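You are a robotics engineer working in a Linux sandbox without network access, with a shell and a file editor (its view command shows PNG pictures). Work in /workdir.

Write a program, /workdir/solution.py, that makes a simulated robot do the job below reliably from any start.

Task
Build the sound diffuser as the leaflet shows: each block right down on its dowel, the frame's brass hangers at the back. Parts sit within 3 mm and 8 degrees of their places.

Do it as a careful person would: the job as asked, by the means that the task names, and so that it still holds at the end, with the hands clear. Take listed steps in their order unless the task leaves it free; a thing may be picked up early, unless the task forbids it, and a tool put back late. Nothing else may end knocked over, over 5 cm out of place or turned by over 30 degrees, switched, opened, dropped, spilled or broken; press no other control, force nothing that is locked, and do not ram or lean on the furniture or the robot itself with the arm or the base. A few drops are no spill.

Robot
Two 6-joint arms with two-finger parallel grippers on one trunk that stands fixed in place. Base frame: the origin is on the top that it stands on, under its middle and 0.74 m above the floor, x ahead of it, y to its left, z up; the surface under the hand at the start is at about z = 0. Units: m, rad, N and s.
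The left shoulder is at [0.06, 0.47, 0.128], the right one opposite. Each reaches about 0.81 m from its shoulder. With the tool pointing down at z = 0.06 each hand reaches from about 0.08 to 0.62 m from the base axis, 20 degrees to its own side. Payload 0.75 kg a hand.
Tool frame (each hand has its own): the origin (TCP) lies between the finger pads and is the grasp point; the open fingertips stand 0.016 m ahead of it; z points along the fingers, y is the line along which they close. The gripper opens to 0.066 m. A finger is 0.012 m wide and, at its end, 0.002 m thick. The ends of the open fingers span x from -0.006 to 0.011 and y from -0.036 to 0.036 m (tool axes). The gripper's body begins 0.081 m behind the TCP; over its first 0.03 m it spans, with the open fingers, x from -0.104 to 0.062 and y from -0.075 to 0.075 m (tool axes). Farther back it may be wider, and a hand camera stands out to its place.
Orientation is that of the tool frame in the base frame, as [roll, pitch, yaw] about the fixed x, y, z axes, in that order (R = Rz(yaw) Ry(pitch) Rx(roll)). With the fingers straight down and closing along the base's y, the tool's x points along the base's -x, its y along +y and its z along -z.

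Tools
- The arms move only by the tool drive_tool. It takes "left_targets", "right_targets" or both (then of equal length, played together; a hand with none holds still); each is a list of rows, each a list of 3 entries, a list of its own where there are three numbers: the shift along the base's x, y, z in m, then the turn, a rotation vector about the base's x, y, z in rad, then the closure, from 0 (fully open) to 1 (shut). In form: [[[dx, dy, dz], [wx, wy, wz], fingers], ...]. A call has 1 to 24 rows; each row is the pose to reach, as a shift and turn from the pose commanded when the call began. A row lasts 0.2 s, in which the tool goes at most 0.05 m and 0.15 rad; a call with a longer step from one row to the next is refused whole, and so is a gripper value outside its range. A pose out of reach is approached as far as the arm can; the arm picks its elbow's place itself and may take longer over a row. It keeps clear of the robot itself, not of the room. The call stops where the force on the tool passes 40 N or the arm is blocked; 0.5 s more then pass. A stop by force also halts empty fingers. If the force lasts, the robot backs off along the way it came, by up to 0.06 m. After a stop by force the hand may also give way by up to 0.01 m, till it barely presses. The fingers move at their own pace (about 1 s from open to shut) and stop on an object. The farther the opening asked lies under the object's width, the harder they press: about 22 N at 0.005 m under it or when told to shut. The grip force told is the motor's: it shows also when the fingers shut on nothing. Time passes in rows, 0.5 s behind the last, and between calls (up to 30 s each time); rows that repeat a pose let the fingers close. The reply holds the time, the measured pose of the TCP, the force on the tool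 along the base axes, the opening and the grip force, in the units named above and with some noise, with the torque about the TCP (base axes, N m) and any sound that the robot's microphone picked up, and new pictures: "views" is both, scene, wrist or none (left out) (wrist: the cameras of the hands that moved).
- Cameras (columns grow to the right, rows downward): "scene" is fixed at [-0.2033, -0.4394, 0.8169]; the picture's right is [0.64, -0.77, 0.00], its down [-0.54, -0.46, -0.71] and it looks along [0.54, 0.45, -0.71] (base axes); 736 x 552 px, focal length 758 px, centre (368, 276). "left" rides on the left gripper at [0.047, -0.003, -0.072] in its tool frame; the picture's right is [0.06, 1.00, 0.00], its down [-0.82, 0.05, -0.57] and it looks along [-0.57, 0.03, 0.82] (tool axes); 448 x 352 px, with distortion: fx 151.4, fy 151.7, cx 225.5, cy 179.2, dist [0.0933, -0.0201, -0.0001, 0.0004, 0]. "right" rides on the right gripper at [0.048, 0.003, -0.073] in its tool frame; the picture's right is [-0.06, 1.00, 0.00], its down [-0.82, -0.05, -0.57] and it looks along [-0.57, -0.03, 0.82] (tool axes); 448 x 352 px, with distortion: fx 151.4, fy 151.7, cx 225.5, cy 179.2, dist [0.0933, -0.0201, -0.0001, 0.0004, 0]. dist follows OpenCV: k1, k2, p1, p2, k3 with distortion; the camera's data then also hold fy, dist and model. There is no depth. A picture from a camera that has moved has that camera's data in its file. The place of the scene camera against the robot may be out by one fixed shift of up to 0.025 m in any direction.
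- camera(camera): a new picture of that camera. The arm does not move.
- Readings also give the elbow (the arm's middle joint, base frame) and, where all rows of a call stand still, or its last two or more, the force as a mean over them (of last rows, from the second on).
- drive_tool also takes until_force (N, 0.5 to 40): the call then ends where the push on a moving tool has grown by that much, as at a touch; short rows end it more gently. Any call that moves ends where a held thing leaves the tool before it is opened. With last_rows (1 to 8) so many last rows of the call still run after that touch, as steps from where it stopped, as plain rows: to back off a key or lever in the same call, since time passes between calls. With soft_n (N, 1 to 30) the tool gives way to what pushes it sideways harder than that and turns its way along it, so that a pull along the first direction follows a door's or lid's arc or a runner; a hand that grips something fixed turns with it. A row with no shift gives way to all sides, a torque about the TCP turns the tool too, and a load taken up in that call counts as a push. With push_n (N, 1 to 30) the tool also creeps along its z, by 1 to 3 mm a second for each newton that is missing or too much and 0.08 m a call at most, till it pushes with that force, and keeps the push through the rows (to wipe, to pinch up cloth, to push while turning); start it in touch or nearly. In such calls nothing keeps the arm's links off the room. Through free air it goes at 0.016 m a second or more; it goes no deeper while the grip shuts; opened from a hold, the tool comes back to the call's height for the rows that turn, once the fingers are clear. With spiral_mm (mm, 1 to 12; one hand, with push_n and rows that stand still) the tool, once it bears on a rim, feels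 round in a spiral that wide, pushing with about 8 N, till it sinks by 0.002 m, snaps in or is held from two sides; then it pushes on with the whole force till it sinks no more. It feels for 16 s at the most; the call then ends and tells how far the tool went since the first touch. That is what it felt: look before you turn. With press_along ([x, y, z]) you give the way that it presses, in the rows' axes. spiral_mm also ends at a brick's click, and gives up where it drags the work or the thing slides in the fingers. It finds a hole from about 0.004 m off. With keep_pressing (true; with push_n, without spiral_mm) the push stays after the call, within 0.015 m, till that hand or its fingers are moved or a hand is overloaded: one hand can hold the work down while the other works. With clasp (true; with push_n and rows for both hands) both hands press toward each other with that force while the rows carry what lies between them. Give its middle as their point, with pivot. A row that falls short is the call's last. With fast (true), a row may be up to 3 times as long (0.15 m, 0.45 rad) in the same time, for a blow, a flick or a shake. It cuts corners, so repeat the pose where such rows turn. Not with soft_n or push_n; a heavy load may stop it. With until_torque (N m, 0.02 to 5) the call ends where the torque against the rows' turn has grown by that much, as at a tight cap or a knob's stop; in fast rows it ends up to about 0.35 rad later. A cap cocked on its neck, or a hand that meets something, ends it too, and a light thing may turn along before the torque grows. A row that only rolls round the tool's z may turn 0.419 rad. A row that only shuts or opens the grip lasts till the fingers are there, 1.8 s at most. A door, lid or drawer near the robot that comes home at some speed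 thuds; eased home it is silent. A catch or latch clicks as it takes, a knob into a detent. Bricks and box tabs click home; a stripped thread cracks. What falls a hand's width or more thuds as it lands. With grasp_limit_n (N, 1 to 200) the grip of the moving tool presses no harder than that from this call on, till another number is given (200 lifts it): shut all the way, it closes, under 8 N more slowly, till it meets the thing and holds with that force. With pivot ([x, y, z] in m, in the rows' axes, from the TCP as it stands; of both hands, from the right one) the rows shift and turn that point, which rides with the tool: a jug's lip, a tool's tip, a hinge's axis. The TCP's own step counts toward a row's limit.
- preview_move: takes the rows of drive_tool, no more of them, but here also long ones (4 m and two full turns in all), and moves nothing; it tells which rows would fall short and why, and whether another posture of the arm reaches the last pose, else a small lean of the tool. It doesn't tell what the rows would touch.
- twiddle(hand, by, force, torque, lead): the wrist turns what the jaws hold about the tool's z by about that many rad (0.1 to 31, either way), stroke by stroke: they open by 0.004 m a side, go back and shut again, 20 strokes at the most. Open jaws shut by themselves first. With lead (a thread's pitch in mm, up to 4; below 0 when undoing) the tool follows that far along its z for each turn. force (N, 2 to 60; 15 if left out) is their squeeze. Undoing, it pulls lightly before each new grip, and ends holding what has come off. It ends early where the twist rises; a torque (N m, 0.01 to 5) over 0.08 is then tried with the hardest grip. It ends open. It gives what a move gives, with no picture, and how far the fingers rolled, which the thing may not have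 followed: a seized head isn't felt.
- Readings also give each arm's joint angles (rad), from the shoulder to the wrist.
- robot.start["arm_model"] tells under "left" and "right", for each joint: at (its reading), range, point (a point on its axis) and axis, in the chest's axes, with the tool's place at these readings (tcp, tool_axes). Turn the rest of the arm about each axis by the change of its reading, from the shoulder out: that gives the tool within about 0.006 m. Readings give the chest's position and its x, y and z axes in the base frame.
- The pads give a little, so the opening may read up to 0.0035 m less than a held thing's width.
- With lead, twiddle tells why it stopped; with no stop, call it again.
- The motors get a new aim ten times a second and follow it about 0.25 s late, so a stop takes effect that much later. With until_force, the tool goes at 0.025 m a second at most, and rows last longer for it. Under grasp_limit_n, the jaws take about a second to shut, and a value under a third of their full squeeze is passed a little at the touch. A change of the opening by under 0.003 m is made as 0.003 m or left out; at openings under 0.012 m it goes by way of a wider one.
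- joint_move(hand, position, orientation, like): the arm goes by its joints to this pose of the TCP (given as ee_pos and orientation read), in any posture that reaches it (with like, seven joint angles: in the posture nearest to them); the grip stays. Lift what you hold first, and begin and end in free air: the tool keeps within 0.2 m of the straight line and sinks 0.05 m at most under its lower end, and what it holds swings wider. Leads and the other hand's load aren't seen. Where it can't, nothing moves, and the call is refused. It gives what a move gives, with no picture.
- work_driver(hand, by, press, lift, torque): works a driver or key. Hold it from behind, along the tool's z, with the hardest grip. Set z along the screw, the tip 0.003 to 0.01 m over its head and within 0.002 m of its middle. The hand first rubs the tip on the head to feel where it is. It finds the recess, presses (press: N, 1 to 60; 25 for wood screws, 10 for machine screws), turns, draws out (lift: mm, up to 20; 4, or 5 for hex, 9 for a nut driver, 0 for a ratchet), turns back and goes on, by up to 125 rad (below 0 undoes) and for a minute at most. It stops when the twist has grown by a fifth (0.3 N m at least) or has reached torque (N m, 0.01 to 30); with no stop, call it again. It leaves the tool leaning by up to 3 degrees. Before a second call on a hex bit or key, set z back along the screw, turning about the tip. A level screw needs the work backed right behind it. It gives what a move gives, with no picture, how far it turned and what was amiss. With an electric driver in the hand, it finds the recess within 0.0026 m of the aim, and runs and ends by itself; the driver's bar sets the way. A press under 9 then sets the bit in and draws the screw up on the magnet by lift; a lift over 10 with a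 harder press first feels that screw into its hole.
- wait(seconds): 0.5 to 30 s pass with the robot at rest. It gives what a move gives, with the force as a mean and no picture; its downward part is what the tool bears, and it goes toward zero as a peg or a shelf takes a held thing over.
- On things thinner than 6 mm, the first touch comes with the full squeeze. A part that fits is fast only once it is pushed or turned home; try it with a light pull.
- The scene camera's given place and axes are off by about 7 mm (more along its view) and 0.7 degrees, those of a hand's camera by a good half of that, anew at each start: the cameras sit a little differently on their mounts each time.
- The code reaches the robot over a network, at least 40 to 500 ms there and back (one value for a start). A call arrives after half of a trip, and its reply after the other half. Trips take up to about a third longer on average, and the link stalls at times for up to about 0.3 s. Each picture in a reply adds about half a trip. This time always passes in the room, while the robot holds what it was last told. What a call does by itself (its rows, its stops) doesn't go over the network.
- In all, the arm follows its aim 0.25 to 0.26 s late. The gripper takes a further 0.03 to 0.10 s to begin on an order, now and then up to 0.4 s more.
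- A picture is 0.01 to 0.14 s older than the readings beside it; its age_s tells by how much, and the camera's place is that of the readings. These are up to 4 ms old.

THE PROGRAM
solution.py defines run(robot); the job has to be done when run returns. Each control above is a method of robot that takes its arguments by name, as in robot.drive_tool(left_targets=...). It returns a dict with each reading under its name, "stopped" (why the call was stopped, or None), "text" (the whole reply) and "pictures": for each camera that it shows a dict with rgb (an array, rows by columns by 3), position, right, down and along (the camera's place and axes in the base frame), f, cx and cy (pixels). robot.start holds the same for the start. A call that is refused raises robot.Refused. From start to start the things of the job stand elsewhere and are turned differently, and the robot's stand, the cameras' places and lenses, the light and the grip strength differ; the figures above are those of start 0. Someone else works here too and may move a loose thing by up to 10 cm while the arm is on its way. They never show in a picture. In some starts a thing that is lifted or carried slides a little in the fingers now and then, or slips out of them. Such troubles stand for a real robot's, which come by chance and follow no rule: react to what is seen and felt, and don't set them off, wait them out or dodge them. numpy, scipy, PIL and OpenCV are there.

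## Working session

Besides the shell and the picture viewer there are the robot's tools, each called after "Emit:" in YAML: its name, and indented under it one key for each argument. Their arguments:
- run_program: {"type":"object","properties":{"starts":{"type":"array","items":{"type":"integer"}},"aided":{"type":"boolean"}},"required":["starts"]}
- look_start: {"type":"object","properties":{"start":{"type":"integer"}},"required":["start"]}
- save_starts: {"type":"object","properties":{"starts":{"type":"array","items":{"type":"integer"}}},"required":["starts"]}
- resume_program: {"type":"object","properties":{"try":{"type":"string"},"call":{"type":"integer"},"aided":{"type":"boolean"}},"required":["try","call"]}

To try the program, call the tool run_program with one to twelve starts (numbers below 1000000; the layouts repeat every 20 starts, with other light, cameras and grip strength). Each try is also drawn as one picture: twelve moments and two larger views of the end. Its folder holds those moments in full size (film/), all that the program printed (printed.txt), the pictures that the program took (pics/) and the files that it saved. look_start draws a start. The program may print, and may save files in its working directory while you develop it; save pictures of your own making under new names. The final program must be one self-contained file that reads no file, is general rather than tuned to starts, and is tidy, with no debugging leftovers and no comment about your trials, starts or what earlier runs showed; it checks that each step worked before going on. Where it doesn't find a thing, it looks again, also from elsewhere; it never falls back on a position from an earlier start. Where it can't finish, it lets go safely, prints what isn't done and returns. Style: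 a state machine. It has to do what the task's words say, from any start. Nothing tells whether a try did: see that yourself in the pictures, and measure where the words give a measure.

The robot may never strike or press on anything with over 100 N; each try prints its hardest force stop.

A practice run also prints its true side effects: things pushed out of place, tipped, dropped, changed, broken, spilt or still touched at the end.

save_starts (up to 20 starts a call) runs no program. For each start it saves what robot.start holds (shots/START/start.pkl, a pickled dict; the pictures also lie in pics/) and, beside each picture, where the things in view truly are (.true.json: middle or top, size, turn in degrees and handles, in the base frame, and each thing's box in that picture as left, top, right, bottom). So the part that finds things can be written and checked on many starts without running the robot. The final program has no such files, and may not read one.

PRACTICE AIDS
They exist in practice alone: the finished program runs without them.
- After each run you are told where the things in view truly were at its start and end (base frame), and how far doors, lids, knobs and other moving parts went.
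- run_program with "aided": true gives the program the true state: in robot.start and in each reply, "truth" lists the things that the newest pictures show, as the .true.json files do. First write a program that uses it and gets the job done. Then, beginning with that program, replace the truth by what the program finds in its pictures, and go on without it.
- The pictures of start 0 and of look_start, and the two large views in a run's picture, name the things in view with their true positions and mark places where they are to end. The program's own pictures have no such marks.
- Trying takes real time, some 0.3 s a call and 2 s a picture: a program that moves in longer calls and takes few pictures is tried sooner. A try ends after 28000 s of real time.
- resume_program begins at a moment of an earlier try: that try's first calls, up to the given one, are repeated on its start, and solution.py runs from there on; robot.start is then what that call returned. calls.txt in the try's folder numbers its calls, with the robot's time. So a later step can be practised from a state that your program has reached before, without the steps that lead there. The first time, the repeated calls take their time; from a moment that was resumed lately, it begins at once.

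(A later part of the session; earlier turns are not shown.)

View /workdir/v/a.png

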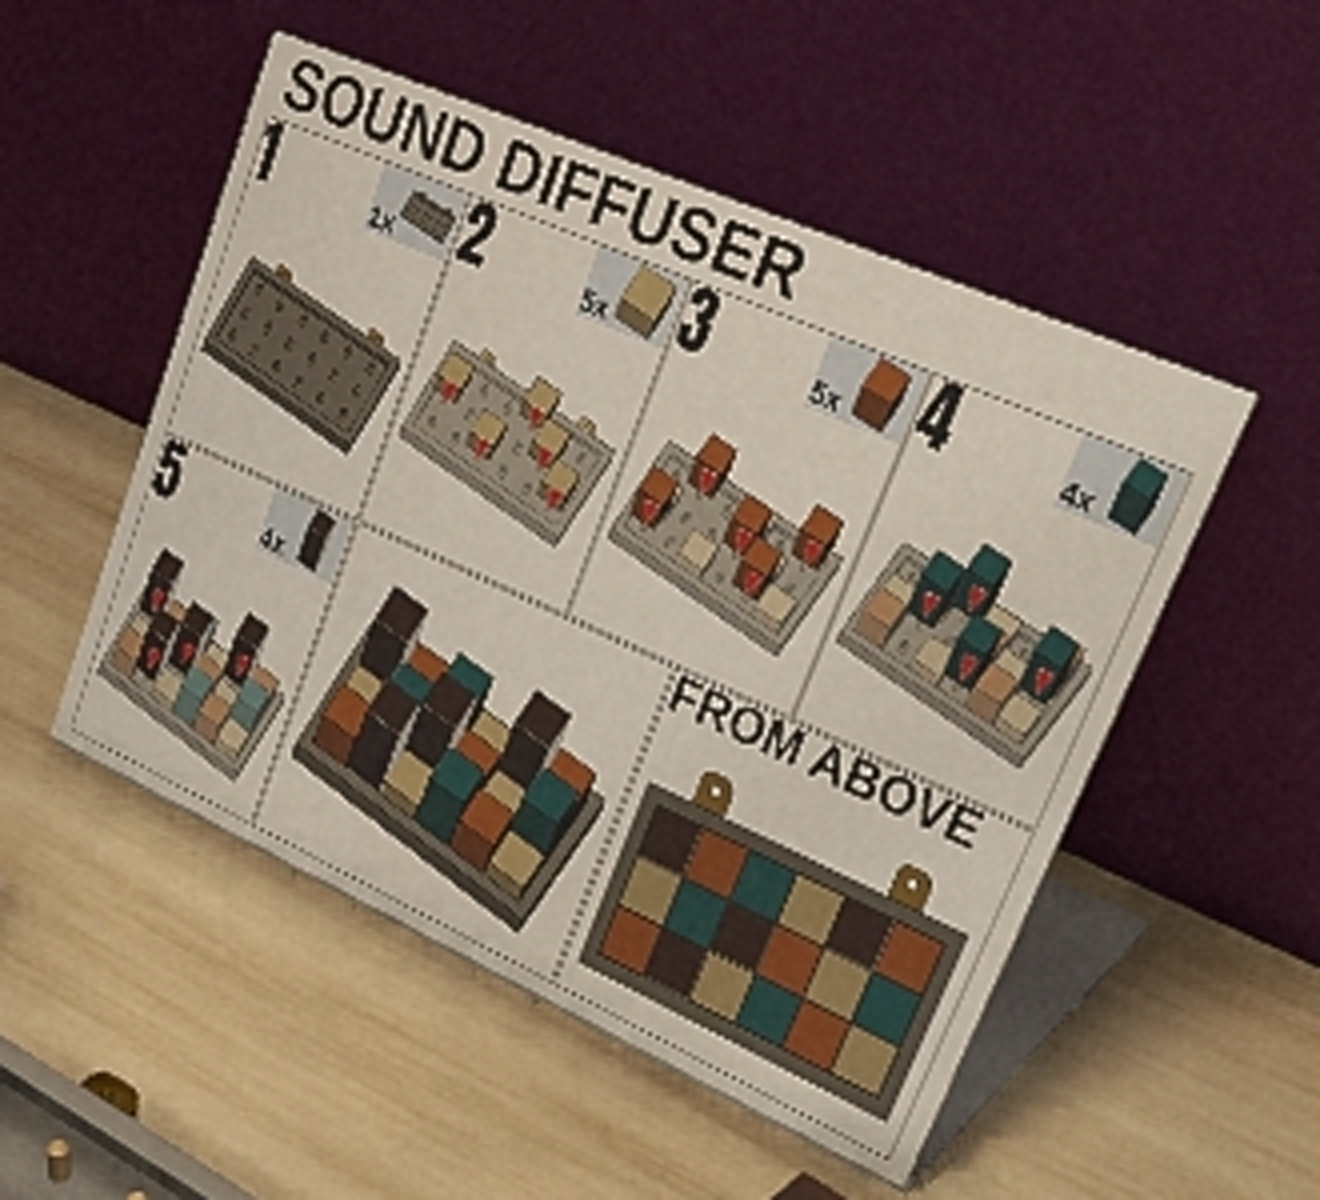

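View /workdir/v/b.png

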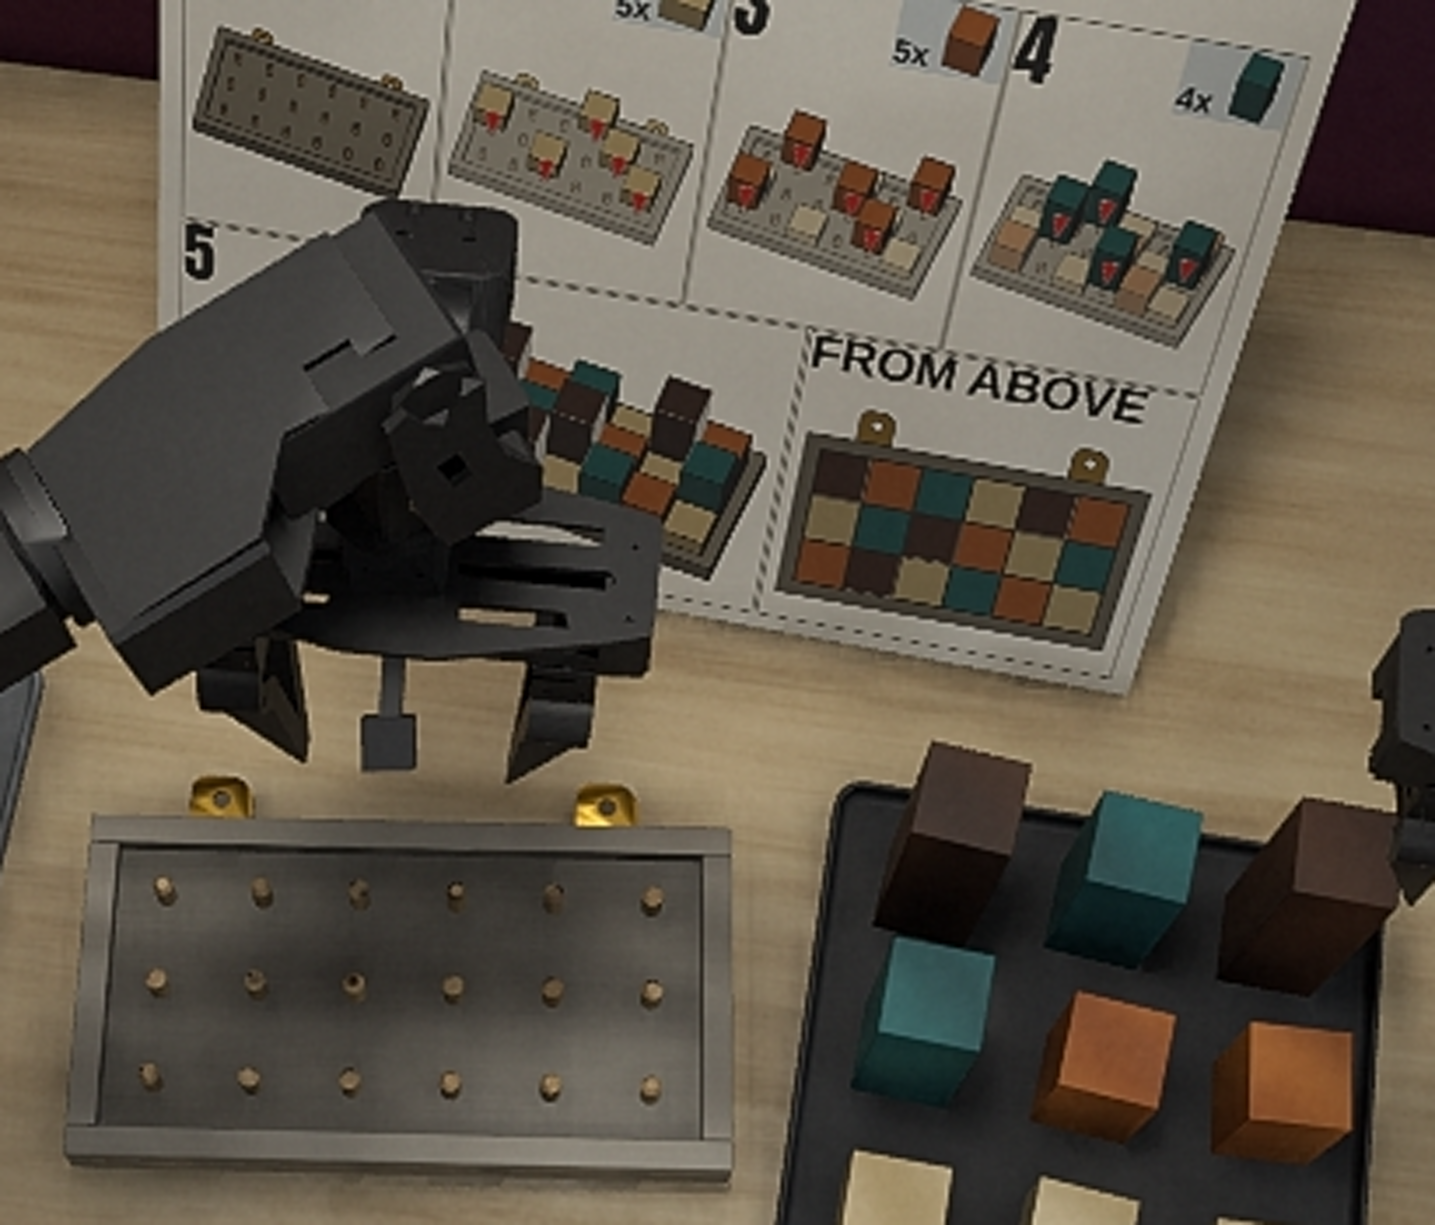

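```bash
cd /workdir; cat > m2.py <<'E'
import pickle,cv2,numpy as np
S=[pickle.load(open(f'shots/{i}/start.pkl','rb')) for i in range(20)]
C={0:(500,235),1:(475,190),2:(440,250),3:(365,125),4:(255,210),5:(505,200),6:(452,225),7:(520,285),8:(480,222),9:(520,255),10:(590,290),11:(525,250),12:(505,205),13:(530,250),14:(482,235),15:(510,190),16:(485,222),17:(483,112),18:(505,155),19:(520,260)}
ims=[]
for i in range(20):
    im=S[i]['pictures']['scene']['rgb'][:,:,::-1]
    x,y=C[i]
    c=cv2.resize(im[y-55:y+55,x-70:x+70],None,fx=2.4,fy=2.4,interpolation=cv2.INTER_CUBIC)
    cv2.putText(c,str(i),(5,25),0,0.8,(0,255,255),2)
    ims.append(c)
cv2.imwrite('v/a.png',np.vstack([np.hstack(ims[k*4:k*4+4]) for k in range(5)]))
E
python3 m2.py; cat runs/003_start10/pics/000_scene.json
```

```text
{"position": [-0.0767, -0.5146, 0.6388], "right": [0.8421, -0.5394, 0.0], "down": [-0.3258, -0.5087, -0.7969], "along": [0.4299, 0.6711, -0.6041], "f": 758.3, "cx": 368.0, "cy": 276.0, "age_s": 0.099}
```

View /workdir/v/a.png

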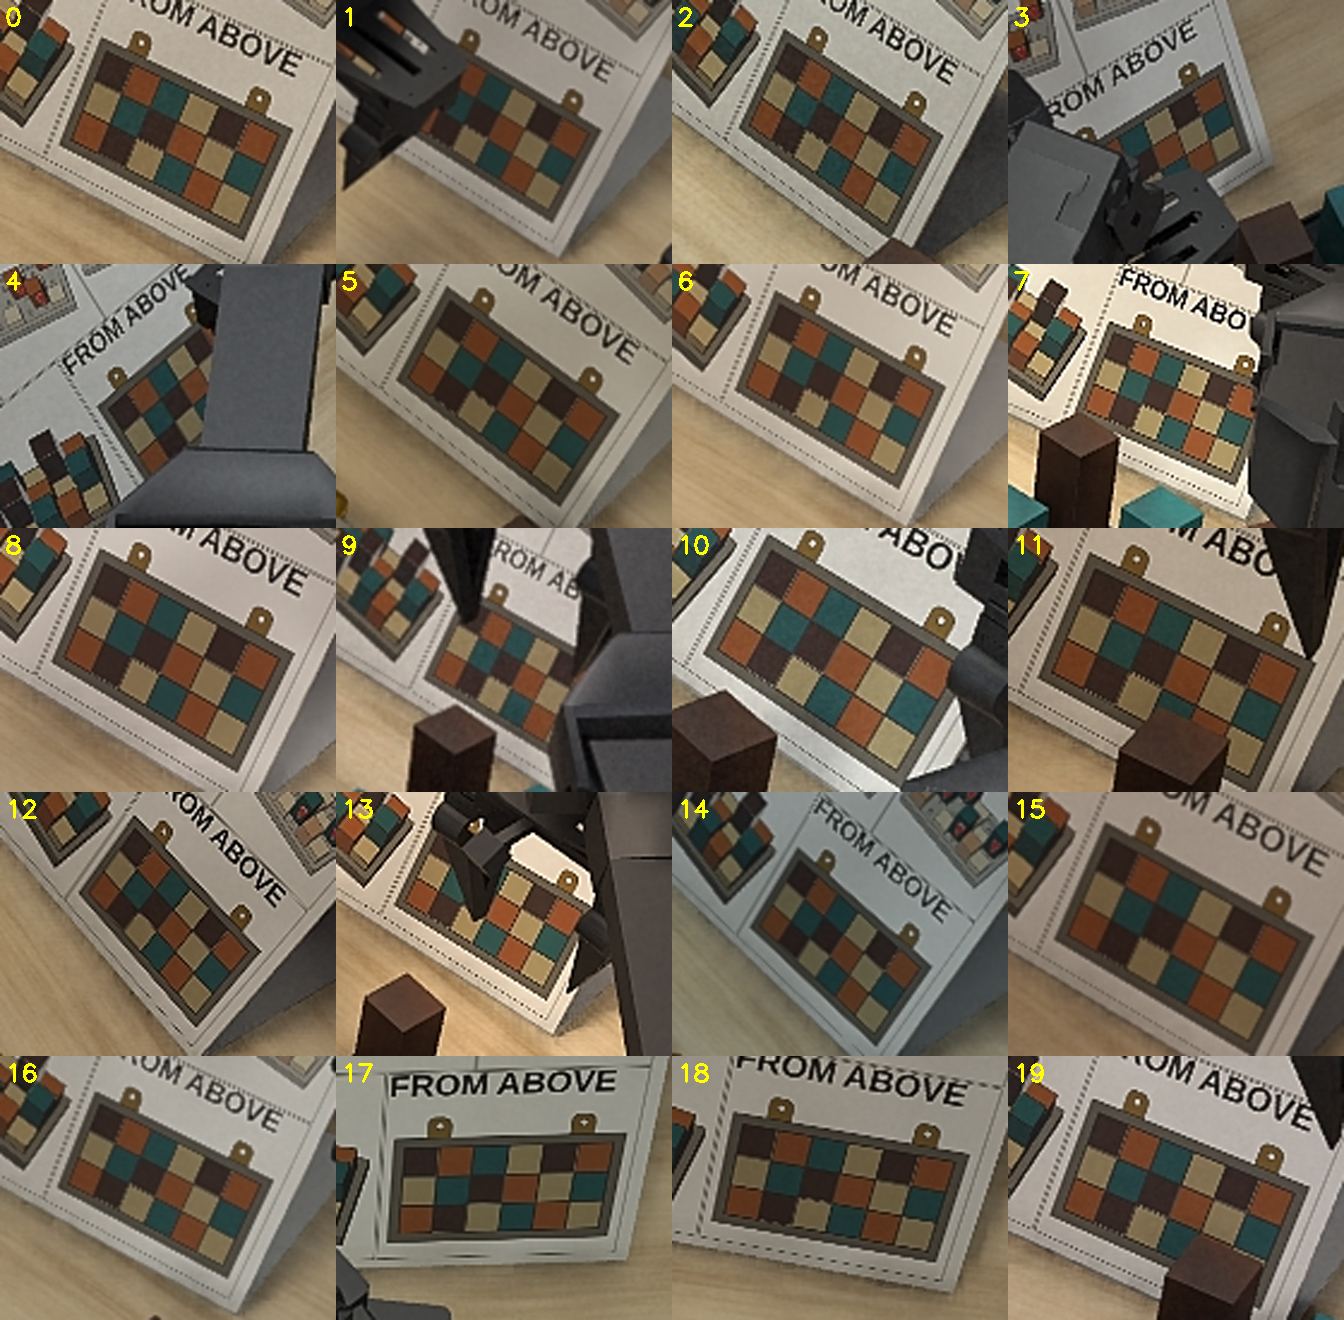

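View /workdir/runs/003_start10/pics/000_scene.png

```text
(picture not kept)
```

```bash
cd /workdir; cat > solution.py <<'E'
import numpy as np, pickle, time
from scipy.spatial.transform import Rotation as Ro
LOG=[]
def Rof(r,h): return Ro.from_euler('xyz',r[h+'_orientation'])
DOWN=Ro.from_matrix(np.diag([-1.,1,-1]))
class A:
    def __init__(s,robot):
        s.r=robot; s.last=robot.start
        s.cmd={h:[np.array(robot.start[h+'_ee_pos']),Rof(robot.start,h),0.] for h in('left','right')}
    def go(s,h,p=None,R=None,g=None,views=None,hold=1,step=0.04,tag='',**k):
        p0,R0,g0=s.cmd[h]
        p=p0 if p is None else np.array(p,float); R=R0 if R is None else R; g=g0 if g is None else g
        d=p-p0; w=(R*R0.inv()).as_rotvec()
        n=int(max(1,np.ceil(np.linalg.norm(d)/step),np.ceil(np.linalg.norm(w)/0.13)))
        rows=[[list(d*(i/n)),list(w*(i/n)),g] for i in range(1,n+1)]
        rows+= [rows[-1]]*hold
        if views: k['views']=views
        t=time.time()
        r=s.r.drive_tool(**{h+'_targets':rows},**k)
        s.cmd[h]=[p,R,g]; s.last=r
        e=np.array(r[h+'_ee_pos'])-p; er=np.degrees((Rof(r,h)*R.inv()).as_rotvec())
        print(len(LOG)+1,tag,h,'t',r['time_s'],'cmd',p.round(4),'err',(e*1000).round(1),er.round(2),'F',r[h+'_contact_force'],r[h+'_joint angles'],r['stopped'],round(time.time()-t,2))
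        LOG.append(dict(h=h,p=p,R=R.as_matrix(),g=g,tag=tag,r=r))
        return r
def run(robot):
    a=A(robot)
    print(robot.start.get('truth'))
    try:
        a.go('left',hold=3)
        a.go('left',[0.3,0.4,0.22],DOWN,views='wrist')
        a.go('left',[0.3,0.1,0.2],views='both')
        print(a.last['text']); print({k:v for k,v in a.last.items() if k not in('pictures','text')})
        for p in ([0.3,0.06,0.13],[0.3,0.06,0.08],[0.3,0.14,0.08],[0.33,0.0,0.08]):
            a.go('left',p,views='wrist')
        p=np.array([0.3,0.1,0.08]); a.go('left',p,views='wrist')
        for ax in range(3):
            for sg in [1]*8+[-1]*12+[1]*4:
                p=p.copy(); p[ax]+=0.001*sg
                a.go('left',p,hold=0,tag='step%d'%ax)
        a.go('left',[0.3,0.1,0.1],Ro.from_euler('z',-90,degrees=True)*DOWN,views='wrist')
        a.go('left',[0.3,0.1,0.1],Ro.from_euler('x',-20,degrees=True)*Ro.from_euler('z',-90,degrees=True)*DOWN,views='both')
        a.go('left',[0.3,0.1,0.2],DOWN)
        a.go('left',[0.26,0.3,0.2],DOWN,views='wrist')
        a.go('left',[0.255,0.268,0.1],DOWN,views='wrist')
        a.go('left',[0.3,0.5,0.25],DOWN)
        a.go('right',[0.3,-0.2,0.22],DOWN,views='wrist')
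        a.go('right',[0.26,-0.15,0.12],DOWN,views='wrist')
        a.go('right',[0.26,-0.15,0.18],DOWN)
        a.go('right',[0.3,0.0,0.15],DOWN,views='both')
        print(robot.preview_move(right_targets=[[[0,0.03*i,-0.06],[0,0,0],0] for i in range(1,6)])['text'])
    finally:
        pickle.dump((robot.start,LOG),open('log.pkl','wb'))
E
```

```text
(no output)
```

Emit:
run_program:
  starts: [0]
  aided: true

```text
start 0: the program ran to its end; ended at 92 s after 91 calls; force stops 0; side effects: none; picture: runs/004_start0/film.png
truly, at the start (base frame, m): diffuser frame middle [0.303, 0.054, 0.016], turned -92.0 degrees; extra long block middle [0.388, 0.423, 0.057], turned -83.0 degrees; extra long block middle [0.399, -0.151, 0.057], turned -95.0 degrees; extra long block middle [0.395, 0.354, 0.057], turned -81.0 degrees; long block middle [0.402, -0.22, 0.044], turned -95.0 degrees; long block middle [0.401, 0.283, 0.044], turned -89.0 degrees; extra long block middle [0.401, -0.288, 0.057], turned -92.0 degrees; medium block middle [0.318, 0.414, 0.032], turned -87.0 degrees; long block middle [0.331, -0.15, 0.044], turned -93.0 degrees; long block middle [0.324, 0.343, 0.044], turned -90.0 degrees; medium block middle [0.329, -0.222, 0.032], turned -95.0 degrees; medium block middle [0.333, 0.274, 0.032], turned -80.0 degrees; medium block middle [0.33, -0.29, 0.032], turned -87.0 degrees; medium block middle [0.246, 0.405, 0.032], turned -88.0 degrees; short block middle [0.261, -0.15, 0.019], turned -91.0 degrees; short block middle [0.253, 0.337, 0.019], turned -80.0 degrees
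truly, at the end (base frame, m): diffuser frame middle [0.303, 0.054, 0.016], turned -92.0 degrees; extra long block middle [0.388, 0.423, 0.057], turned -83.0 degrees; extra long block middle [0.399, -0.151, 0.057], turned -95.0 degrees; extra long block middle [0.395, 0.354, 0.057], turned -81.0 degrees; long block middle [0.402, -0.22, 0.044], turned -95.0 degrees; long block middle [0.401, 0.283, 0.044], turned -89.0 degrees; extra long block middle [0.401, -0.288, 0.057], turned -92.0 degrees; medium block middle [0.318, 0.414, 0.032], turned -87.0 degrees; long block middle [0.331, -0.15, 0.044], turned -93.0 degrees; long block middle [0.324, 0.343, 0.044], turned -90.0 degrees; medium block middle [0.329, -0.222, 0.032], turned -95.0 degrees; medium block middle [0.333, 0.274, 0.032], turned -80.0 degrees; medium block middle [0.33, -0.29, 0.032], turned -87.0 degrees; medium block middle [0.246, 0.405, 0.032], turned -88.0 degrees; short block middle [0.261, -0.15, 0.019], turned -91.0 degrees; short block middle [0.253, 0.337, 0.019], turned -80.0 degrees
.076] err [-0.6  1.5  0.7] [ 1.01 -0.4   0.09] F [1.9, -2.3, 1.6] [1.002, 0.365, 0.0, 1.583, -0.016, 1.204, 1.009] None 0.64
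77 step2 left t 69.0 cmd [0.3   0.1   0.077] err [-0.6  1.7 -0.4] [ 1.01 -0.4   0.09] F [0.0, -0.3, 0.9] [1.002, 0.365, 0.0, 1.583, -0.016, 1.204, 1.009] None 1.22
78 step2 left t 69.8 cmd [0.3   0.1   0.078] err [-0.7  1.7 -1.5] [ 1.12 -0.4   0.1 ] F [0.9, -0.2, -0.1] [1.002, 0.365, 0.0, 1.583, -0.016, 1.204, 1.009] None 0.86
79 step2 left t 70.6 cmd [0.3   0.1   0.079] err [-1.   2.2 -2.6] [ 1.18 -0.29  0.09] F [-0.8, 2.9, -0.4] [1.002, 0.365, 0.0, 1.583, -0.016, 1.208, 1.009] None 0.73
80 step2 left t 71.4 cmd [0.3  0.1  0.08] err [-1.1  2.5 -3.5] [ 1.29 -0.23  0.09] F [-0.2, 1.9, -1.0] [1.002, 0.365, 0.0, 1.583, -0.016, 1.21, 1.009] None 0.74
81  left t 74.8 cmd [0.3 0.1 0.1] err [ -2.6   3.6 -10.6] [ 1.2   0.78 -0.21] F [0.6, -2.1, -1.0] [0.997, 0.351, 0.0, 1.56, 0.0, 1.257, -0.578] None 3.45
82  left t 76.3 cmd [0.3 0.1 0.1] err [-0.9  2.  -7.3] [0.69 0.95 0.07] F [4.0, -4.2, -0.6] [0.895, 0.195, 0.0, 1.822, 0.284, 0.888, -0.827] None 3.67
83  left t 79.8 cmd [0.3 0.1 0.2] err [ 0.3  2.  -1.3] [ 1.18 -0.46 -0.32] F [-4.0, 5.9, -2.3] [1.0, 0.288, 0.0, 1.285, -0.017, 1.583, 0.995] None 2.49
84  left t 81.8 cmd [0.26 0.3  0.2 ] err [ 1.1 -1.1 -0.5] [ 1.12 -0.29 -0.2 ] F [3.6, -3.0, 0.8] [0.717, -0.302, 0.0, 1.983, -0.017, 1.47, 0.714] None 2.72
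85  left t 83.3 cmd [0.255 0.268 0.1  ] err [1.  2.8 4. ] [ 0.49 -0.8  -0.09] F [0.6, -0.3, 3.2] [0.805, -0.168, 0.0, 2.187, -0.017, 1.121, 0.81] None 2.32
86  left t 85.5 cmd [0.3  0.5  0.25] err [-1.8 -1.9  1.4] [ 0.43 -0.23 -0.15] F [-2.6, -0.6, -3.5] [-0.113, -0.394, 0.0, 1.887, -0.005, 1.644, -0.117] None 1.77
87  right t 87.7 cmd [ 0.3  -0.2   0.22] err [-2.5 -2.4 -2. ] [-0.72 -0.    0.09] F [-3.3, -2.4, -1.7] [0.85, 0.002, 0.0, 1.604, -0.009, 1.546, 0.846] None 2.36
88  right t 89.2 cmd [ 0.26 -0.15  0.12] err [-0.7 -2.   5.5] [-0.09 -0.57  0.09] F [0.8, -0.1, 2.1] [1.016, 0.103, 0.0, 1.791, -0.01, 1.246, 1.018] None 2.47
89  right t 90.4 cmd [ 0.26 -0.15  0.18] err [-0.7 -2.5 -7.4] [-1.58  0.17 -0.09] F [-0.1, -0.4, -2.5] [1.016, 0.082, 0.0, 1.655, -0.01, 1.429, 1.019] None 1.07
90  right t 92.0 cmd [0.3  0.   0.15] err [-0.4 -2.  -1.7] [-0.84 -0.4   0.09] F [-4.6, -8.1, -2.5] [1.101, 0.644, 0.0, 0.874, -0.01, 1.632, 1.098] None 3.01
right hand would fall short: row 3, 4, 5 (row 3: the arm is stretched; short by 0.028 m and 0.0 rad; no clear posture reaches the last pose from here)
```

```bash
cd /workdir; ls runs/004_start0 runs/004_start0/*/; cut -c1-900 runs/004_start0/printed.txt | sed -n 2,32p; cut -c1-170 runs/004_start0/printed.txt | sed -n 33,100p
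```

```text
runs/004_start0:
calls.txt
film
film.png
log.pkl
pics
printed.txt
solution.py

runs/004_start0/film/:
00_0s.png
01_12s.png
02_17s.png
03_29s.png
04_40s.png
05_46s.png
06_57s.png
07_62s.png
08_75s.png
09_82s.png
10_88s.png
11_92s.png

runs/004_start0/pics/:
000_left.json
000_left.png
000_right.json
000_right.png
000_scene.json
000_scene.png
002_left.json
002_left.png
003_left.json
003_left.png
003_scene.json
003_scene.png
004_left.json
004_left.png
005_left.json
005_left.png
006_left.json
006_left.png
007_left.json
007_left.png
009_left.json
009_left.png
092_left.json
092_left.png
094_left.json
094_left.png
094_scene.json
094_scene.png
096_left.json
096_left.png
098_left.json
098_left.png
100_right.json
100_right.png
102_right.json
102_right.png
104_right.json
104_right.png
104_scene.json
104_scene.png
1  left t 1.4 cmd [0.3986 0.6002 0.1971] err [0. 0. 0.] [0. 0. 0.] F [1.2, 1.1, 0.4] [-0.367, 0.035, 0.0, 1.634, -0.002, 1.503, -0.363] None 1.27
2  left t 3.4 cmd [0.3  0.4  0.22] err [ 3.3 -0.4  0.4] [ 0.49  0.23 -0.21] F [3.6, -0.3, 0.9] [0.288, -0.344, 0.0, 1.95, -0.007, 1.543, 0.284] None 1.9
3  left t 5.8 cmd [0.3 0.1 0.2] err [-0.2  1.7 -3. ] [ 1.01 -0.17 -0.09] F [-2.5, 5.3, -2.4] [1.0, 0.288, 0.0, 1.29, -0.012, 1.578, 0.997] None 3.05
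time_s: 5.8
left_ee_pos: [0.2998, 0.1017, 0.197]
left_orientation: [3.124, 0.003, 3.14]
left_contact_force: [-2.5, 5.3, -2.4]
left_torque: [-0.16, -0.03, -0.03]
left_opening: 0.0659
left_grasp_force: 0.2
left_joint angles: [1.0, 0.288, 0.0, 1.29, -0.012, 1.578, 0.997]
left_elbow: [0.137, 0.35, 0.399]
right_ee_pos: [0.4124, -0.4307, 0.2464]
right_orientation: [-3.14, -0.012, -3.14]
right_contact_force: [1.2, -1.1, 1.1]
right_torque: [-0.06, 0.06, -0.04]
right_opening: 0.0659
right_grasp_force: 0.0
right_joint angles: [0.11, -0.005, 0.0, 1.518, 0.0, 1.644, 0.108]
right_elbow: [0.1171, -0.4639, 0.428]
left joints allow a turn about the tool's z of: [4.014, -1.92]
chest position: [0.0, 0.0, 0.1281]
chest axes: [[1.0, 0.0, 0.0], [0.0, 1.0, 0.0], [0.0, 0.0, 1.0]]
{'stopped': None, 'time_s': 5.8, 'left_ee_pos': [0.2998, 0.1017, 0.197], 'left_orientation': [3.124, 0.003, 3.14], 'left_contact_force': [-2.5, 5.3, -2.4], 'left_torque': [-0.16, -0.03, -0.03], 'left_opening': 0.0659, 'left_grasp_force': 0.2, 'left_joint angles': [1.0, 0.288, 0.0, 1.29, -0.012, 1.578, 0.997], 'left_elbow': [0.137, 0.35, 0.399], 'right_ee_pos': [0.4124, -0.4307, 0.2464], 'right_orientation': [-3.14, -0.012, -3.14], 'right_contact_force': [1.2, -1.1, 1.1], 'right_torque': [-0.06, 0.06, -0.04], 'right_opening': 0.0659, 'right_grasp_force': 0.0, 'right_joint angles': [0.11, -0.005, 0.0, 1.518, 0.0, 1.644, 0.108], 'right_elbow': [0.1171, -0.4639, 0.428], "left joints allow a turn about the tool's z of": [4.014, -1.92], 'chest position': [0.0, 0.0, 0.1281], 'chest axes': [[1.0, 0.0, 0.0], [0.0, 1.0, 0.0], [0.0, 0.0, 1.0]], 'truth': [{'name': 'diffuser frame', 'centre': [0.303,
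4  left t 7.3 cmd [0.3  0.06 0.13] err [1.1 2.  1. ] [ 1.01 -0.29  0.09] F [-0.8, 2.2, 1.5] [1.042, 0.431, 0.0, 1.29, -0.012, 1.433, 1.045] None 1.58
5  left t 8.6 cmd [0.3  0.06 0.08] err [1.2 1.4 3.7] [ 0.72 -0.52  0.03] F [0.3, -0.7, 2.1] [1.042, 0.466, 0.0, 1.395, -0.014, 1.288, 1.045] None 1.87
6  left t 10.1 cmd [0.3  0.14 0.08] err [-0.6  3.2 -6. ] [1.81 0.29 0.09] F [4.1, -4.4, -0.9] [0.946, 0.276, 0.0, 1.731, -0.014, 1.162, 0.953] None 1.69
7  left t 11.7 cmd [0.33 0.   0.08] err [-0.2  4.3 -4.1] [ 1.18 -0.29 -0.09] F [-4.2, 6.1, -0.5] [1.051, 0.726, 0.0, 0.969, -0.014, 1.463, 1.051] None 1.77
8  left t 13.2 cmd [0.3  0.1  0.08] err [-1.   1.1 -9.8] [1.87 0.29 0.09] F [3.5, -5.2, -0.6] [1.002, 0.386, 0.0, 1.573, -0.014, 1.215, 1.009] None 1.98
9 step0 left t 14.1 cmd [0.301 0.1   0.08 ] err [-1.6  1.5 -9.7] [1.87 0.29 0.09] F [1.7, -2.6, -1.6] [1.0, 0.386, 0.0, 1.574, -0.014, 1.213, 1.007] None 0.77
10 step0 left t 14.9 cmd [0.302 0.1   0.08 ] err [-1.9  1.9 -9.4] [1.87 0.17 0.09] F [2.0, -2.5, -2.3] [1.0, 0.386, 0.0, 1.574, -0.014, 1.213, 1.005] None 0.53
11 step0 left t 15.7 cmd [0.303 0.1   0.08 ] err [-1.9  2.5 -9.3] [1.87 0.29 0.09] F [0.6, -0.8, -2.2] [0.997, 0.384, 0.0, 1.574, -0.014, 1.215, 1.002] None 0.57
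12 step0 left t 16.5 cmd [0.304 0.1   0.08 ] err [-2.8  2.4 -9. ] [1.87 0.17 0.09] F [0.3, 0.4, -2.7] [0.997, 0.384, 0.0, 1.573, -0.014, 1.215, 1.002] None 0.55
13 step0 left t 17.3 cmd [0.305 0.1   0.08 ] err [-2.8  2.9 -7.8] [1.87 0.17 0.09] F [-1.4, 0.9, -1.8] [0.995, 0.384, 0.0, 1.571, -0.014, 1.218, 1.0] None 0.56
14 step0 left t 18.1 cmd [0.306 0.1   0.08 ] err [-3.5  2.6 -7.4] [1.81 0.17 0.09] F [-0.5, 1.4, -1.6] [0.995, 0.384, 0.0, 1.569, -0.014, 1.218, 1.0] None 1.23
15 step0 left t 18.9 cmd [0.307 0.1   0.08 ] err [-3.6  2.5 -6.7] [ 1.7   0.11 -0.04] F [-1.9, 1.5, -1.8] [0.991, 0.384, 0.0, 1.567, -0.014, 1.218, 0.997] None 0.53
16 step0 left t 19.7 cmd [0.308 0.1   0.08 ] err [-3.5  2.5 -6.4] [ 1.58  0.11 -0.04] F [-2.0, 2.1, -1.8] [0.99, 0.384, 0.0, 1.566, -0.014, 1.218, 0.995] None 0.54
17 step0 left t 20.5 cmd [0.307 0.1   0.08 ] err [-2.4  2.5 -6.2] [ 1.58  0.11 -0.04] F [-1.8, 1.9, -1.8] [0.99, 0.384, 0.0, 1.564, -0.014, 1.218, 0.995] None 0.57
18 step0 left t 21.3 cmd [0.306 0.1   0.08 ] err [-1.4  2.4 -6. ] [ 1.58  0.11 -0.04] F [-0.1, 0.0, -1.7] [0.99, 0.384, 0.0, 1.564, -0.014, 1.218, 0.995] None 0.47
19 step0 left t 22.1 cmd [0.305 0.1   0.08 ] err [-0.4  2.4 -5.9] [ 1.58 -0.   -0.03] F [1.1, -1.8, -0.6] [0.99, 0.384, 0.0, 1.564, -0.016, 1.218, 0.995] None 0.47
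20 step0 left t 22.9 cmd [0.304 0.1   0.08 ] err [ 0.6  2.4 -5.9] [1.58 0.   0.09] F [3.2, -3.6, 0.2] [0.99, 0.382, 0.0, 1.564, -0.016, 1.218, 0.995] None 0.53
21 step0 left t 23.7 cmd [0.303 0.1   0.08 ] err [ 1.2  2.3 -5.8] [1.58 0.   0.09] F [1.7, -3.4, -0.7] [0.991, 0.382, 0.0, 1.564, -0.016, 1.218, 0.998] None 1.31
22 step0 left t 24.6 cmd [0.302 0.1   0.08 ] err [ 1.3  2.6 -6.3] [1.7  0.12 0.09] F [3.4, -4.0, -0.8] [0.993, 0.382, 0.0, 1.567, -0.016, 1.218, 1.0] None 0.73
23 step0 left t 25.4 cmd [0.301 0.1   0.08 ] err [ 1.3  2.  -6.3] [1.7  0.12 0.2 ] F [2.6, -4.4, 0.4] [0.995, 0.382, 0.0, 1.567, -0.016, 1.218, 1.004] None 0.58
24 step0 left t 26.2 cmd [0.3  0.1  0.08] err [ 2.1  2.  -6.3] [1.7  0.12 0.2 ] F [3.3, -4.2, 0.2] [0.997, 0.382, 0.0, 1.567, -0.016, 1.218, 1.004] None 0.72
25 step0 left t 27.0 cmd [0.299 0.1   0.08 ] err [ 1.8  2.9 -7.7] [1.92 0.18 0.2 ] F [4.0, -5.8, 0.3] [0.997, 0.382, 0.0, 1.574, -0.016, 1.216, 1.004] None 0.75
26 step0 left t 27.8 cmd [0.298 0.1   0.08 ] err [ 1.2  1.9 -8. ] [1.92 0.18 0.2 ] F [3.5, -5.7, -0.8] [1.0, 0.38, 0.0, 1.574, -0.016, 1.215, 1.009] None 0.7
27 step0 left t 28.6 cmd [0.297 0.1   0.08 ] err [ 1.2  2.6 -7.7] [1.92 0.18 0.2 ] F [3.6, -6.4, 0.4] [1.002, 0.377, 0.0, 1.58, -0.016, 1.215, 1.009] None 0.7
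28 step0 left t 29.4 cmd [0.296 0.1   0.08 ] err [ 0.8  2.  -7.8] [1.92 0.17 0.09] F [4.0, -6.1, -0.9] [1.005, 0.377, 0.0, 1.581, -0.016, 1.215, 1.012] None 1.45
29 step0 left t 30.2 cmd [0.297 0.1   0.08 ] err [-0.2  2.  -7.7] [1.92 0.17 0.09] F [2.8, -4.5, -1.3] [1.005, 0.377, 0.0, 1.581, -0.016, 1.215, 1.012] None 0.62
30 step0 left t 31.0 cmd [0.298 0.1   0.08 ] err [-1.1  1.9 -7.7] [1.92 0.17 0.09] F [3.4, -5.2, -1.5] [1.005, 0.375, 0.0, 1.581, -0.016, 1.213, 1.012] None 0.78
31 step0 left t 31.8 cmd [0.299 0.1   0.08 ] err [-2.1  1.9 -7.6] [1.92 0.17 0.09] F [0.9, -2.7, -0.5] [1.005, 0.375, 0.0, 1.581, -0.016, 1.213, 1.012] None 0.66
32 step0 left t 32.6 cmd [0.3  0.1  0.08] err [-3.1  1.9 -7.5] [1.81 0.17 0.09] F [0.7, -2.0, -0.9] [1.005, 0.375, 0.0, 1.581, -0.016, 1.213, 1.012] None 0.61
33 step1 left t 33.5 cmd [0.3   0.101 0.08 ] err [-2.5  1.6 -7.2] [1.81 0.06 0.09] F [1.3, -3.1, -1.4] [1.004, 0.375, 0.0, 1.581, -0.016, 1.213, 1.009] None 0.61
34 step1 left t 34.3 cmd [0.3   0.102 0.08 ] err [-2.   0.9 -7.1] [1.81 0.06 0.09] F [3.3, -4.3, 0.1] [1.002, 0.375, 0.0, 1.581, -0.016, 1.213, 1.009] None 0.68
35 step1 left t 35.1 cmd [0.3   0.103 0.08 ] err [-2.   1.  -7.8] [1.92 0.17 0.09] F [4.0, -4.9, -1.2] [1.002, 0.374, 0.0, 1.585, -0.016, 1.213, 1.007] None 1.36
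36 step1 left t 35.9 cmd [0.3   0.104 0.08 ] err [-2.2  1.  -8.7] [1.98 0.23 0.09] F [3.5, -6.0, -0.7] [1.0, 0.374, 0.0, 1.592, -0.016, 1.21, 1.005] None 0.68
37 step1 left t 36.7 cmd [0.3   0.105 0.08 ] err [-1.3  0.6 -8.7] [1.98 0.23 0.09] F [2.9, -5.4, -0.5] [0.998, 0.372, 0.0, 1.592, -0.016, 1.21, 1.004] None 0.73
38 step1 left t 37.5 cmd [0.3   0.106 0.08 ] err [-1.5  0.7 -8.6] [1.98 0.29 0.09] F [4.0, -6.3, -0.8] [0.997, 0.368, 0.0, 1.597, -0.016, 1.208, 1.002] None 0.7
39 step1 left t 38.3 cmd [0.3   0.107 0.08 ] err [-1.5  1.  -8.4] [1.98 0.29 0.09] F [2.8, -5.1, -0.3] [0.995, 0.367, 0.0, 1.6, -0.016, 1.206, 1.002] None 0.72
40 step1 left t 39.1 cmd [0.3   0.108 0.08 ] err [-1.6  0.8 -8.2] [1.98 0.23 0.02] F [3.0, -4.7, -0.5] [0.995, 0.363, 0.0, 1.604, -0.016, 1.206, 1.0] None 0.68
41 step1 left t 39.9 cmd [0.3   0.107 0.08 ] err [-1.6  1.9 -8.2] [1.98 0.23 0.02] F [1.8, -2.3, -1.0] [0.995, 0.363, 0.0, 1.606, -0.016, 1.206, 1.0] None 0.64
42 step1 left t 40.7 cmd [0.3   0.106 0.08 ] err [-1.6  2.9 -8. ] [1.92 0.17 0.03] F [0.3, -0.9, -1.8] [0.995, 0.361, 0.0, 1.606, -0.016, 1.206, 1.0] None 1.35
43 step1 left t 41.5 cmd [0.3   0.105 0.08 ] err [-1.5  3.8 -7.8] [1.92 0.17 0.03] F [0.0, -0.1, -1.4] [0.995, 0.361, 0.0, 1.606, -0.016, 1.206, 1.0] None 0.7
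44 step1 left t 42.3 cmd [0.3   0.104 0.08 ] err [-1.1  4.4 -6.8] [1.81 0.17 0.03] F [-0.7, 1.1, -2.6] [0.995, 0.361, 0.0, 1.602, -0.016, 1.208, 1.0] None 0.66
45 step1 left t 43.1 cmd [0.3   0.103 0.08 ] err [-0.8  4.9 -6. ] [1.7  0.12 0.09] F [-1.5, 3.3, -1.7] [0.995, 0.361, 0.0, 1.6, -0.016, 1.208, 1.002] None 0.68
46 step1 left t 43.9 cmd [0.3   0.102 0.08 ] err [-0.2  4.9 -5. ] [1.58 0.   0.09] F [-1.2, 3.4, -1.5] [0.995, 0.361, 0.0, 1.595, -0.016, 1.208, 1.002] None 0.8
47 step1 left t 44.7 cmd [0.3   0.101 0.08 ] err [-1.1  5.1 -4.4] [1.58 0.   0.21] F [-0.5, 2.7, -1.7] [0.997, 0.361, 0.0, 1.593, -0.016, 1.21, 1.004] None 0.66
48 step1 left t 45.5 cmd [0.3  0.1  0.08] err [-0.7  4.2 -2.7] [ 1.29 -0.17  0.21] F [-1.2, 3.5, -1.4] [0.998, 0.361, 0.0, 1.587, -0.016, 1.211, 1.005] None 0.75
49 step1 left t 46.4 cmd [0.3   0.099 0.08 ] err [-0.7  4.7 -2.3] [ 1.29 -0.17  0.21] F [-2.8, 3.7, -1.9] [0.998, 0.361, 0.0, 1.587, -0.016, 1.211, 1.007] None 1.4
50 step1 left t 47.2 cmd [0.3   0.098 0.08 ] err [-0.6  4.4 -0.8] [ 1.12 -0.28  0.21] F [-2.6, 3.6, -0.9] [1.0, 0.361, 0.0, 1.58, -0.016, 1.213, 1.007] None 0.8
51 step1 left t 48.0 cmd [0.3   0.097 0.08 ] err [ 0.   4.6 -0.3] [ 1.12 -0.4   0.21] F [-3.4, 5.2, -0.7] [1.0, 0.363, 0.0, 1.576, -0.016, 1.216, 1.007] None 0.64
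52 step1 left t 48.8 cmd [0.3   0.096 0.08 ] err [-0.4  4.2 -0.5] [ 1.12 -0.4   0.21] F [-2.7, 4.9, -1.6] [1.002, 0.367, 0.0, 1.571, -0.016, 1.216, 1.011] None 0.68
53 step1 left t 49.6 cmd [0.3   0.097 0.08 ] err [-0.3  3.  -0.4] [ 1.01 -0.4   0.21] F [-3.6, 3.5, -0.9] [1.002, 0.367, 0.0, 1.571, -0.016, 1.216, 1.011] None 0.64
54 step1 left t 50.4 cmd [0.3   0.098 0.08 ] err [-0.3  2.  -0.4] [ 1.01 -0.4   0.09] F [-1.0, 2.4, 0.3] [1.002, 0.367, 0.0, 1.569, -0.016, 1.216, 1.011] None 0.8
55 step1 left t 51.2 cmd [0.3   0.099 0.08 ] err [-0.3  1.  -0.4] [ 1.12 -0.4   0.1 ] F [0.1, -0.9, -0.6] [1.002, 0.367, 0.0, 1.569, -0.016, 1.216, 1.011] None 0.78
56 step1 left t 52.0 cmd [0.3  0.1  0.08] err [-0.6  0.4 -1. ] [ 1.07 -0.29  0.09] F [1.9, -2.6, 0.6] [1.002, 0.367, 0.0, 1.571, -0.016, 1.216, 1.011] None 1.4
57 step2 left t 52.8 cmd [0.3   0.1   0.081] err [-0.4  0.6 -2.1] [ 1.18 -0.29  0.09] F [1.5, -3.3, 0.6] [1.002, 0.367, 0.0, 1.573, -0.016, 1.216, 1.011] None 0.86
58 step2 left t 53.6 cmd [0.3   0.1   0.082] err [-0.5  0.7 -3.2] [ 1.18 -0.29  0.09] F [0.9, -3.0, 0.6] [1.002, 0.367, 0.0, 1.573, -0.016, 1.216, 1.011] None 0.78
59 step2 left t 54.4 cmd [0.3   0.1   0.083] err [-0.9  1.2 -4.3] [ 1.29 -0.23  0.09] F [0.3, -0.4, -0.9] [1.002, 0.367, 0.0, 1.573, -0.016, 1.22, 1.009] None 0.88
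60 step2 left t 55.2 cmd [0.3   0.1   0.084] err [-1.2  2.  -5.2] [ 1.52 -0.11  0.09] F [-0.7, 0.7, -1.7] [1.002, 0.367, 0.0, 1.573, -0.016, 1.223, 1.009] None 0.75
61 step2 left t 56.0 cmd [0.3   0.1   0.085] err [-1.6  2.5 -5.8] [1.7  0.   0.09] F [-0.9, 1.7, -1.0] [1.002, 0.367, 0.0, 1.573, -0.016, 1.227, 1.009] None 0.69
62 step2 left t 56.8 cmd [0.3   0.1   0.086] err [-1.8  2.8 -6.6] [1.7  0.12 0.09] F [-0.8, -0.6, -1.5] [1.002, 0.367, 0.0, 1.573, -0.016, 1.23, 1.009] None 0.77
63 step2 left t 57.6 cmd [0.3   0.1   0.087] err [-1.7  2.8 -7.4] [1.7  0.12 0.09] F [-0.4, -0.8, -1.4] [1.002, 0.367, 0.0, 1.573, -0.016, 1.23, 1.009] None 1.38
64 step2 left t 58.5 cmd [0.3   0.1   0.088] err [-2.   3.3 -8.2] [1.92 0.12 0.09] F [-0.3, 0.4, -1.7] [1.002, 0.367, 0.0, 1.571, -0.016, 1.234, 1.009] None 0.77
65 step2 left t 59.3 cmd [0.3   0.1   0.087] err [-2.   3.2 -7. ] [1.92 0.12 0.09] F [-0.3, 0.0, -2.1] [1.002, 0.367, 0.0, 1.571, -0.016, 1.234, 1.009] None 0.63
66 step2 left t 60.1 cmd [0.3   0.1   0.086] err [-1.9  3.1 -5.8] [1.81 0.12 0.09] F [0.7, -2.4, -0.4] [1.002, 0.365, 0.0, 1.571, -0.016, 1.234, 1.009] None 0.69
67 step2 left t 60.9 cmd [0.3   0.1   0.085] err [-1.8  2.9 -4.7] [1.81 0.12 0.09] F [2.1, -1.1, -0.4] [1.002, 0.365, 0.0, 1.571, -0.016, 1.232, 1.009] None 0.84
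68 step2 left t 61.7 cmd [0.3   0.1   0.084] err [-1.4  2.5 -3.8] [1.7  0.   0.09] F [1.0, -1.8, 0.4] [1.002, 0.365, 0.0, 1.571, -0.016, 1.23, 1.009] None 0.82
69 step2 left t 62.5 cmd [0.3   0.1   0.083] err [-1.2  2.1 -2.8] [ 1.58 -0.11  0.09] F [0.3, -1.9, -0.2] [1.002, 0.365, 0.0, 1.571, -0.016, 1.229, 1.009] None 0.64
70 step2 left t 63.3 cmd [0.3   0.1   0.082] err [-0.8  1.6 -1.8] [ 1.41 -0.17  0.09] F [0.6, -2.2, 0.1] [1.002, 0.365, 0.0, 1.571, -0.016, 1.223, 1.009] None 1.24
71 step2 left t 64.1 cmd [0.3   0.1   0.081] err [-0.7  1.3 -0.8] [ 1.29 -0.17  0.09] F [0.3, -1.2, 0.6] [1.002, 0.365, 0.0, 1.571, -0.016, 1.222, 1.009] None 0.64
72 step2 left t 65.0 cmd [0.3  0.1  0.08] err [-0.5  1.  -0.4] [ 1.12 -0.29  0.09] F [0.9, -3.1, 1.2] [1.002, 0.365, 0.0, 1.573, -0.016, 1.218, 1.009] None 0.7
73 step2 left t 65.8 cmd [0.3   0.1   0.079] err [-0.2  0.5  0.4] [ 1.01 -0.4   0.09] F [1.5, -1.6, 0.9] [1.002, 0.365, 0.0, 1.574, -0.016, 1.215, 1.009] None 0.73
74 step2 left t 66.6 cmd [0.3   0.1   0.078] err [-0.3  1.2  0.7] [ 1.01 -0.4   0.09] F [0.8, -2.5, 1.6] [1.002, 0.365, 0.0, 1.576, -0.016, 1.213, 1.009] None 0.63
75 step2 left t 67.4 cmd [0.3   0.1   0.077] err [-0.3  1.   1.4] [ 0.89 -0.4   0.09] F [0.2, -0.9, 1.8] [1.002, 0.365, 0.0, 1.578, -0.016, 1.208, 1.009] None 0.71
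76 step2 left t 68.2 cmd [0.3   0.1   0.076] err [-0.6  1.5  0.7] [ 1.01 -0.4   0.09] F [1.9, -2.3, 1.6] [1.002, 0.365, 0.0, 1.583, -0.016, 1.204, 1.009] None 0.64
77 step2 left t 69.0 cmd [0.3   0.1   0.077] err [-0.6  1.7 -0.4] [ 1.01 -0.4   0.09] F [0.0, -0.3, 0.9] [1.002, 0.365, 0.0, 1.583, -0.016, 1.204, 1.009] None 1.22
78 step2 left t 69.8 cmd [0.3   0.1   0.078] err [-0.7  1.7 -1.5] [ 1.12 -0.4   0.1 ] F [0.9, -0.2, -0.1] [1.002, 0.365, 0.0, 1.583, -0.016, 1.204, 1.009] None 0.86
```

```bash
cd /workdir; cat > sheet.py <<'E'
import sys,cv2,numpy as np,os
def sheet(files,out,cols=3,sc=1.0):
    ims=[]
    for f in files:
        im=cv2.imread(f) if isinstance(f,str) else f
        im=cv2.resize(im,(int(448*sc),int(352*sc)),interpolation=cv2.INTER_CUBIC if im.shape[1]<=448*sc else cv2.INTER_AREA)
        if isinstance(f,str): cv2.putText(im,os.path.basename(f)[:-4],(5,im.shape[0]-8),0,0.5,(0,255,255),1)
        ims.append(im)
    while len(ims)%cols: ims.append(ims[0]*0)
    cv2.imwrite(out,np.vstack([np.hstack(ims[i:i+cols]) for i in range(0,len(ims),cols)]))
if __name__=='__main__':
    sheet(sys.argv[4:],sys.argv[1],int(sys.argv[2]),float(sys.argv[3]))
E
P=runs/004_start0/pics; python3 sheet.py v/a.png 3 1.1 $P/00[2-9]_left.png $P/09*_left.png $P/104_right.png
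```

```text
(no output)
```

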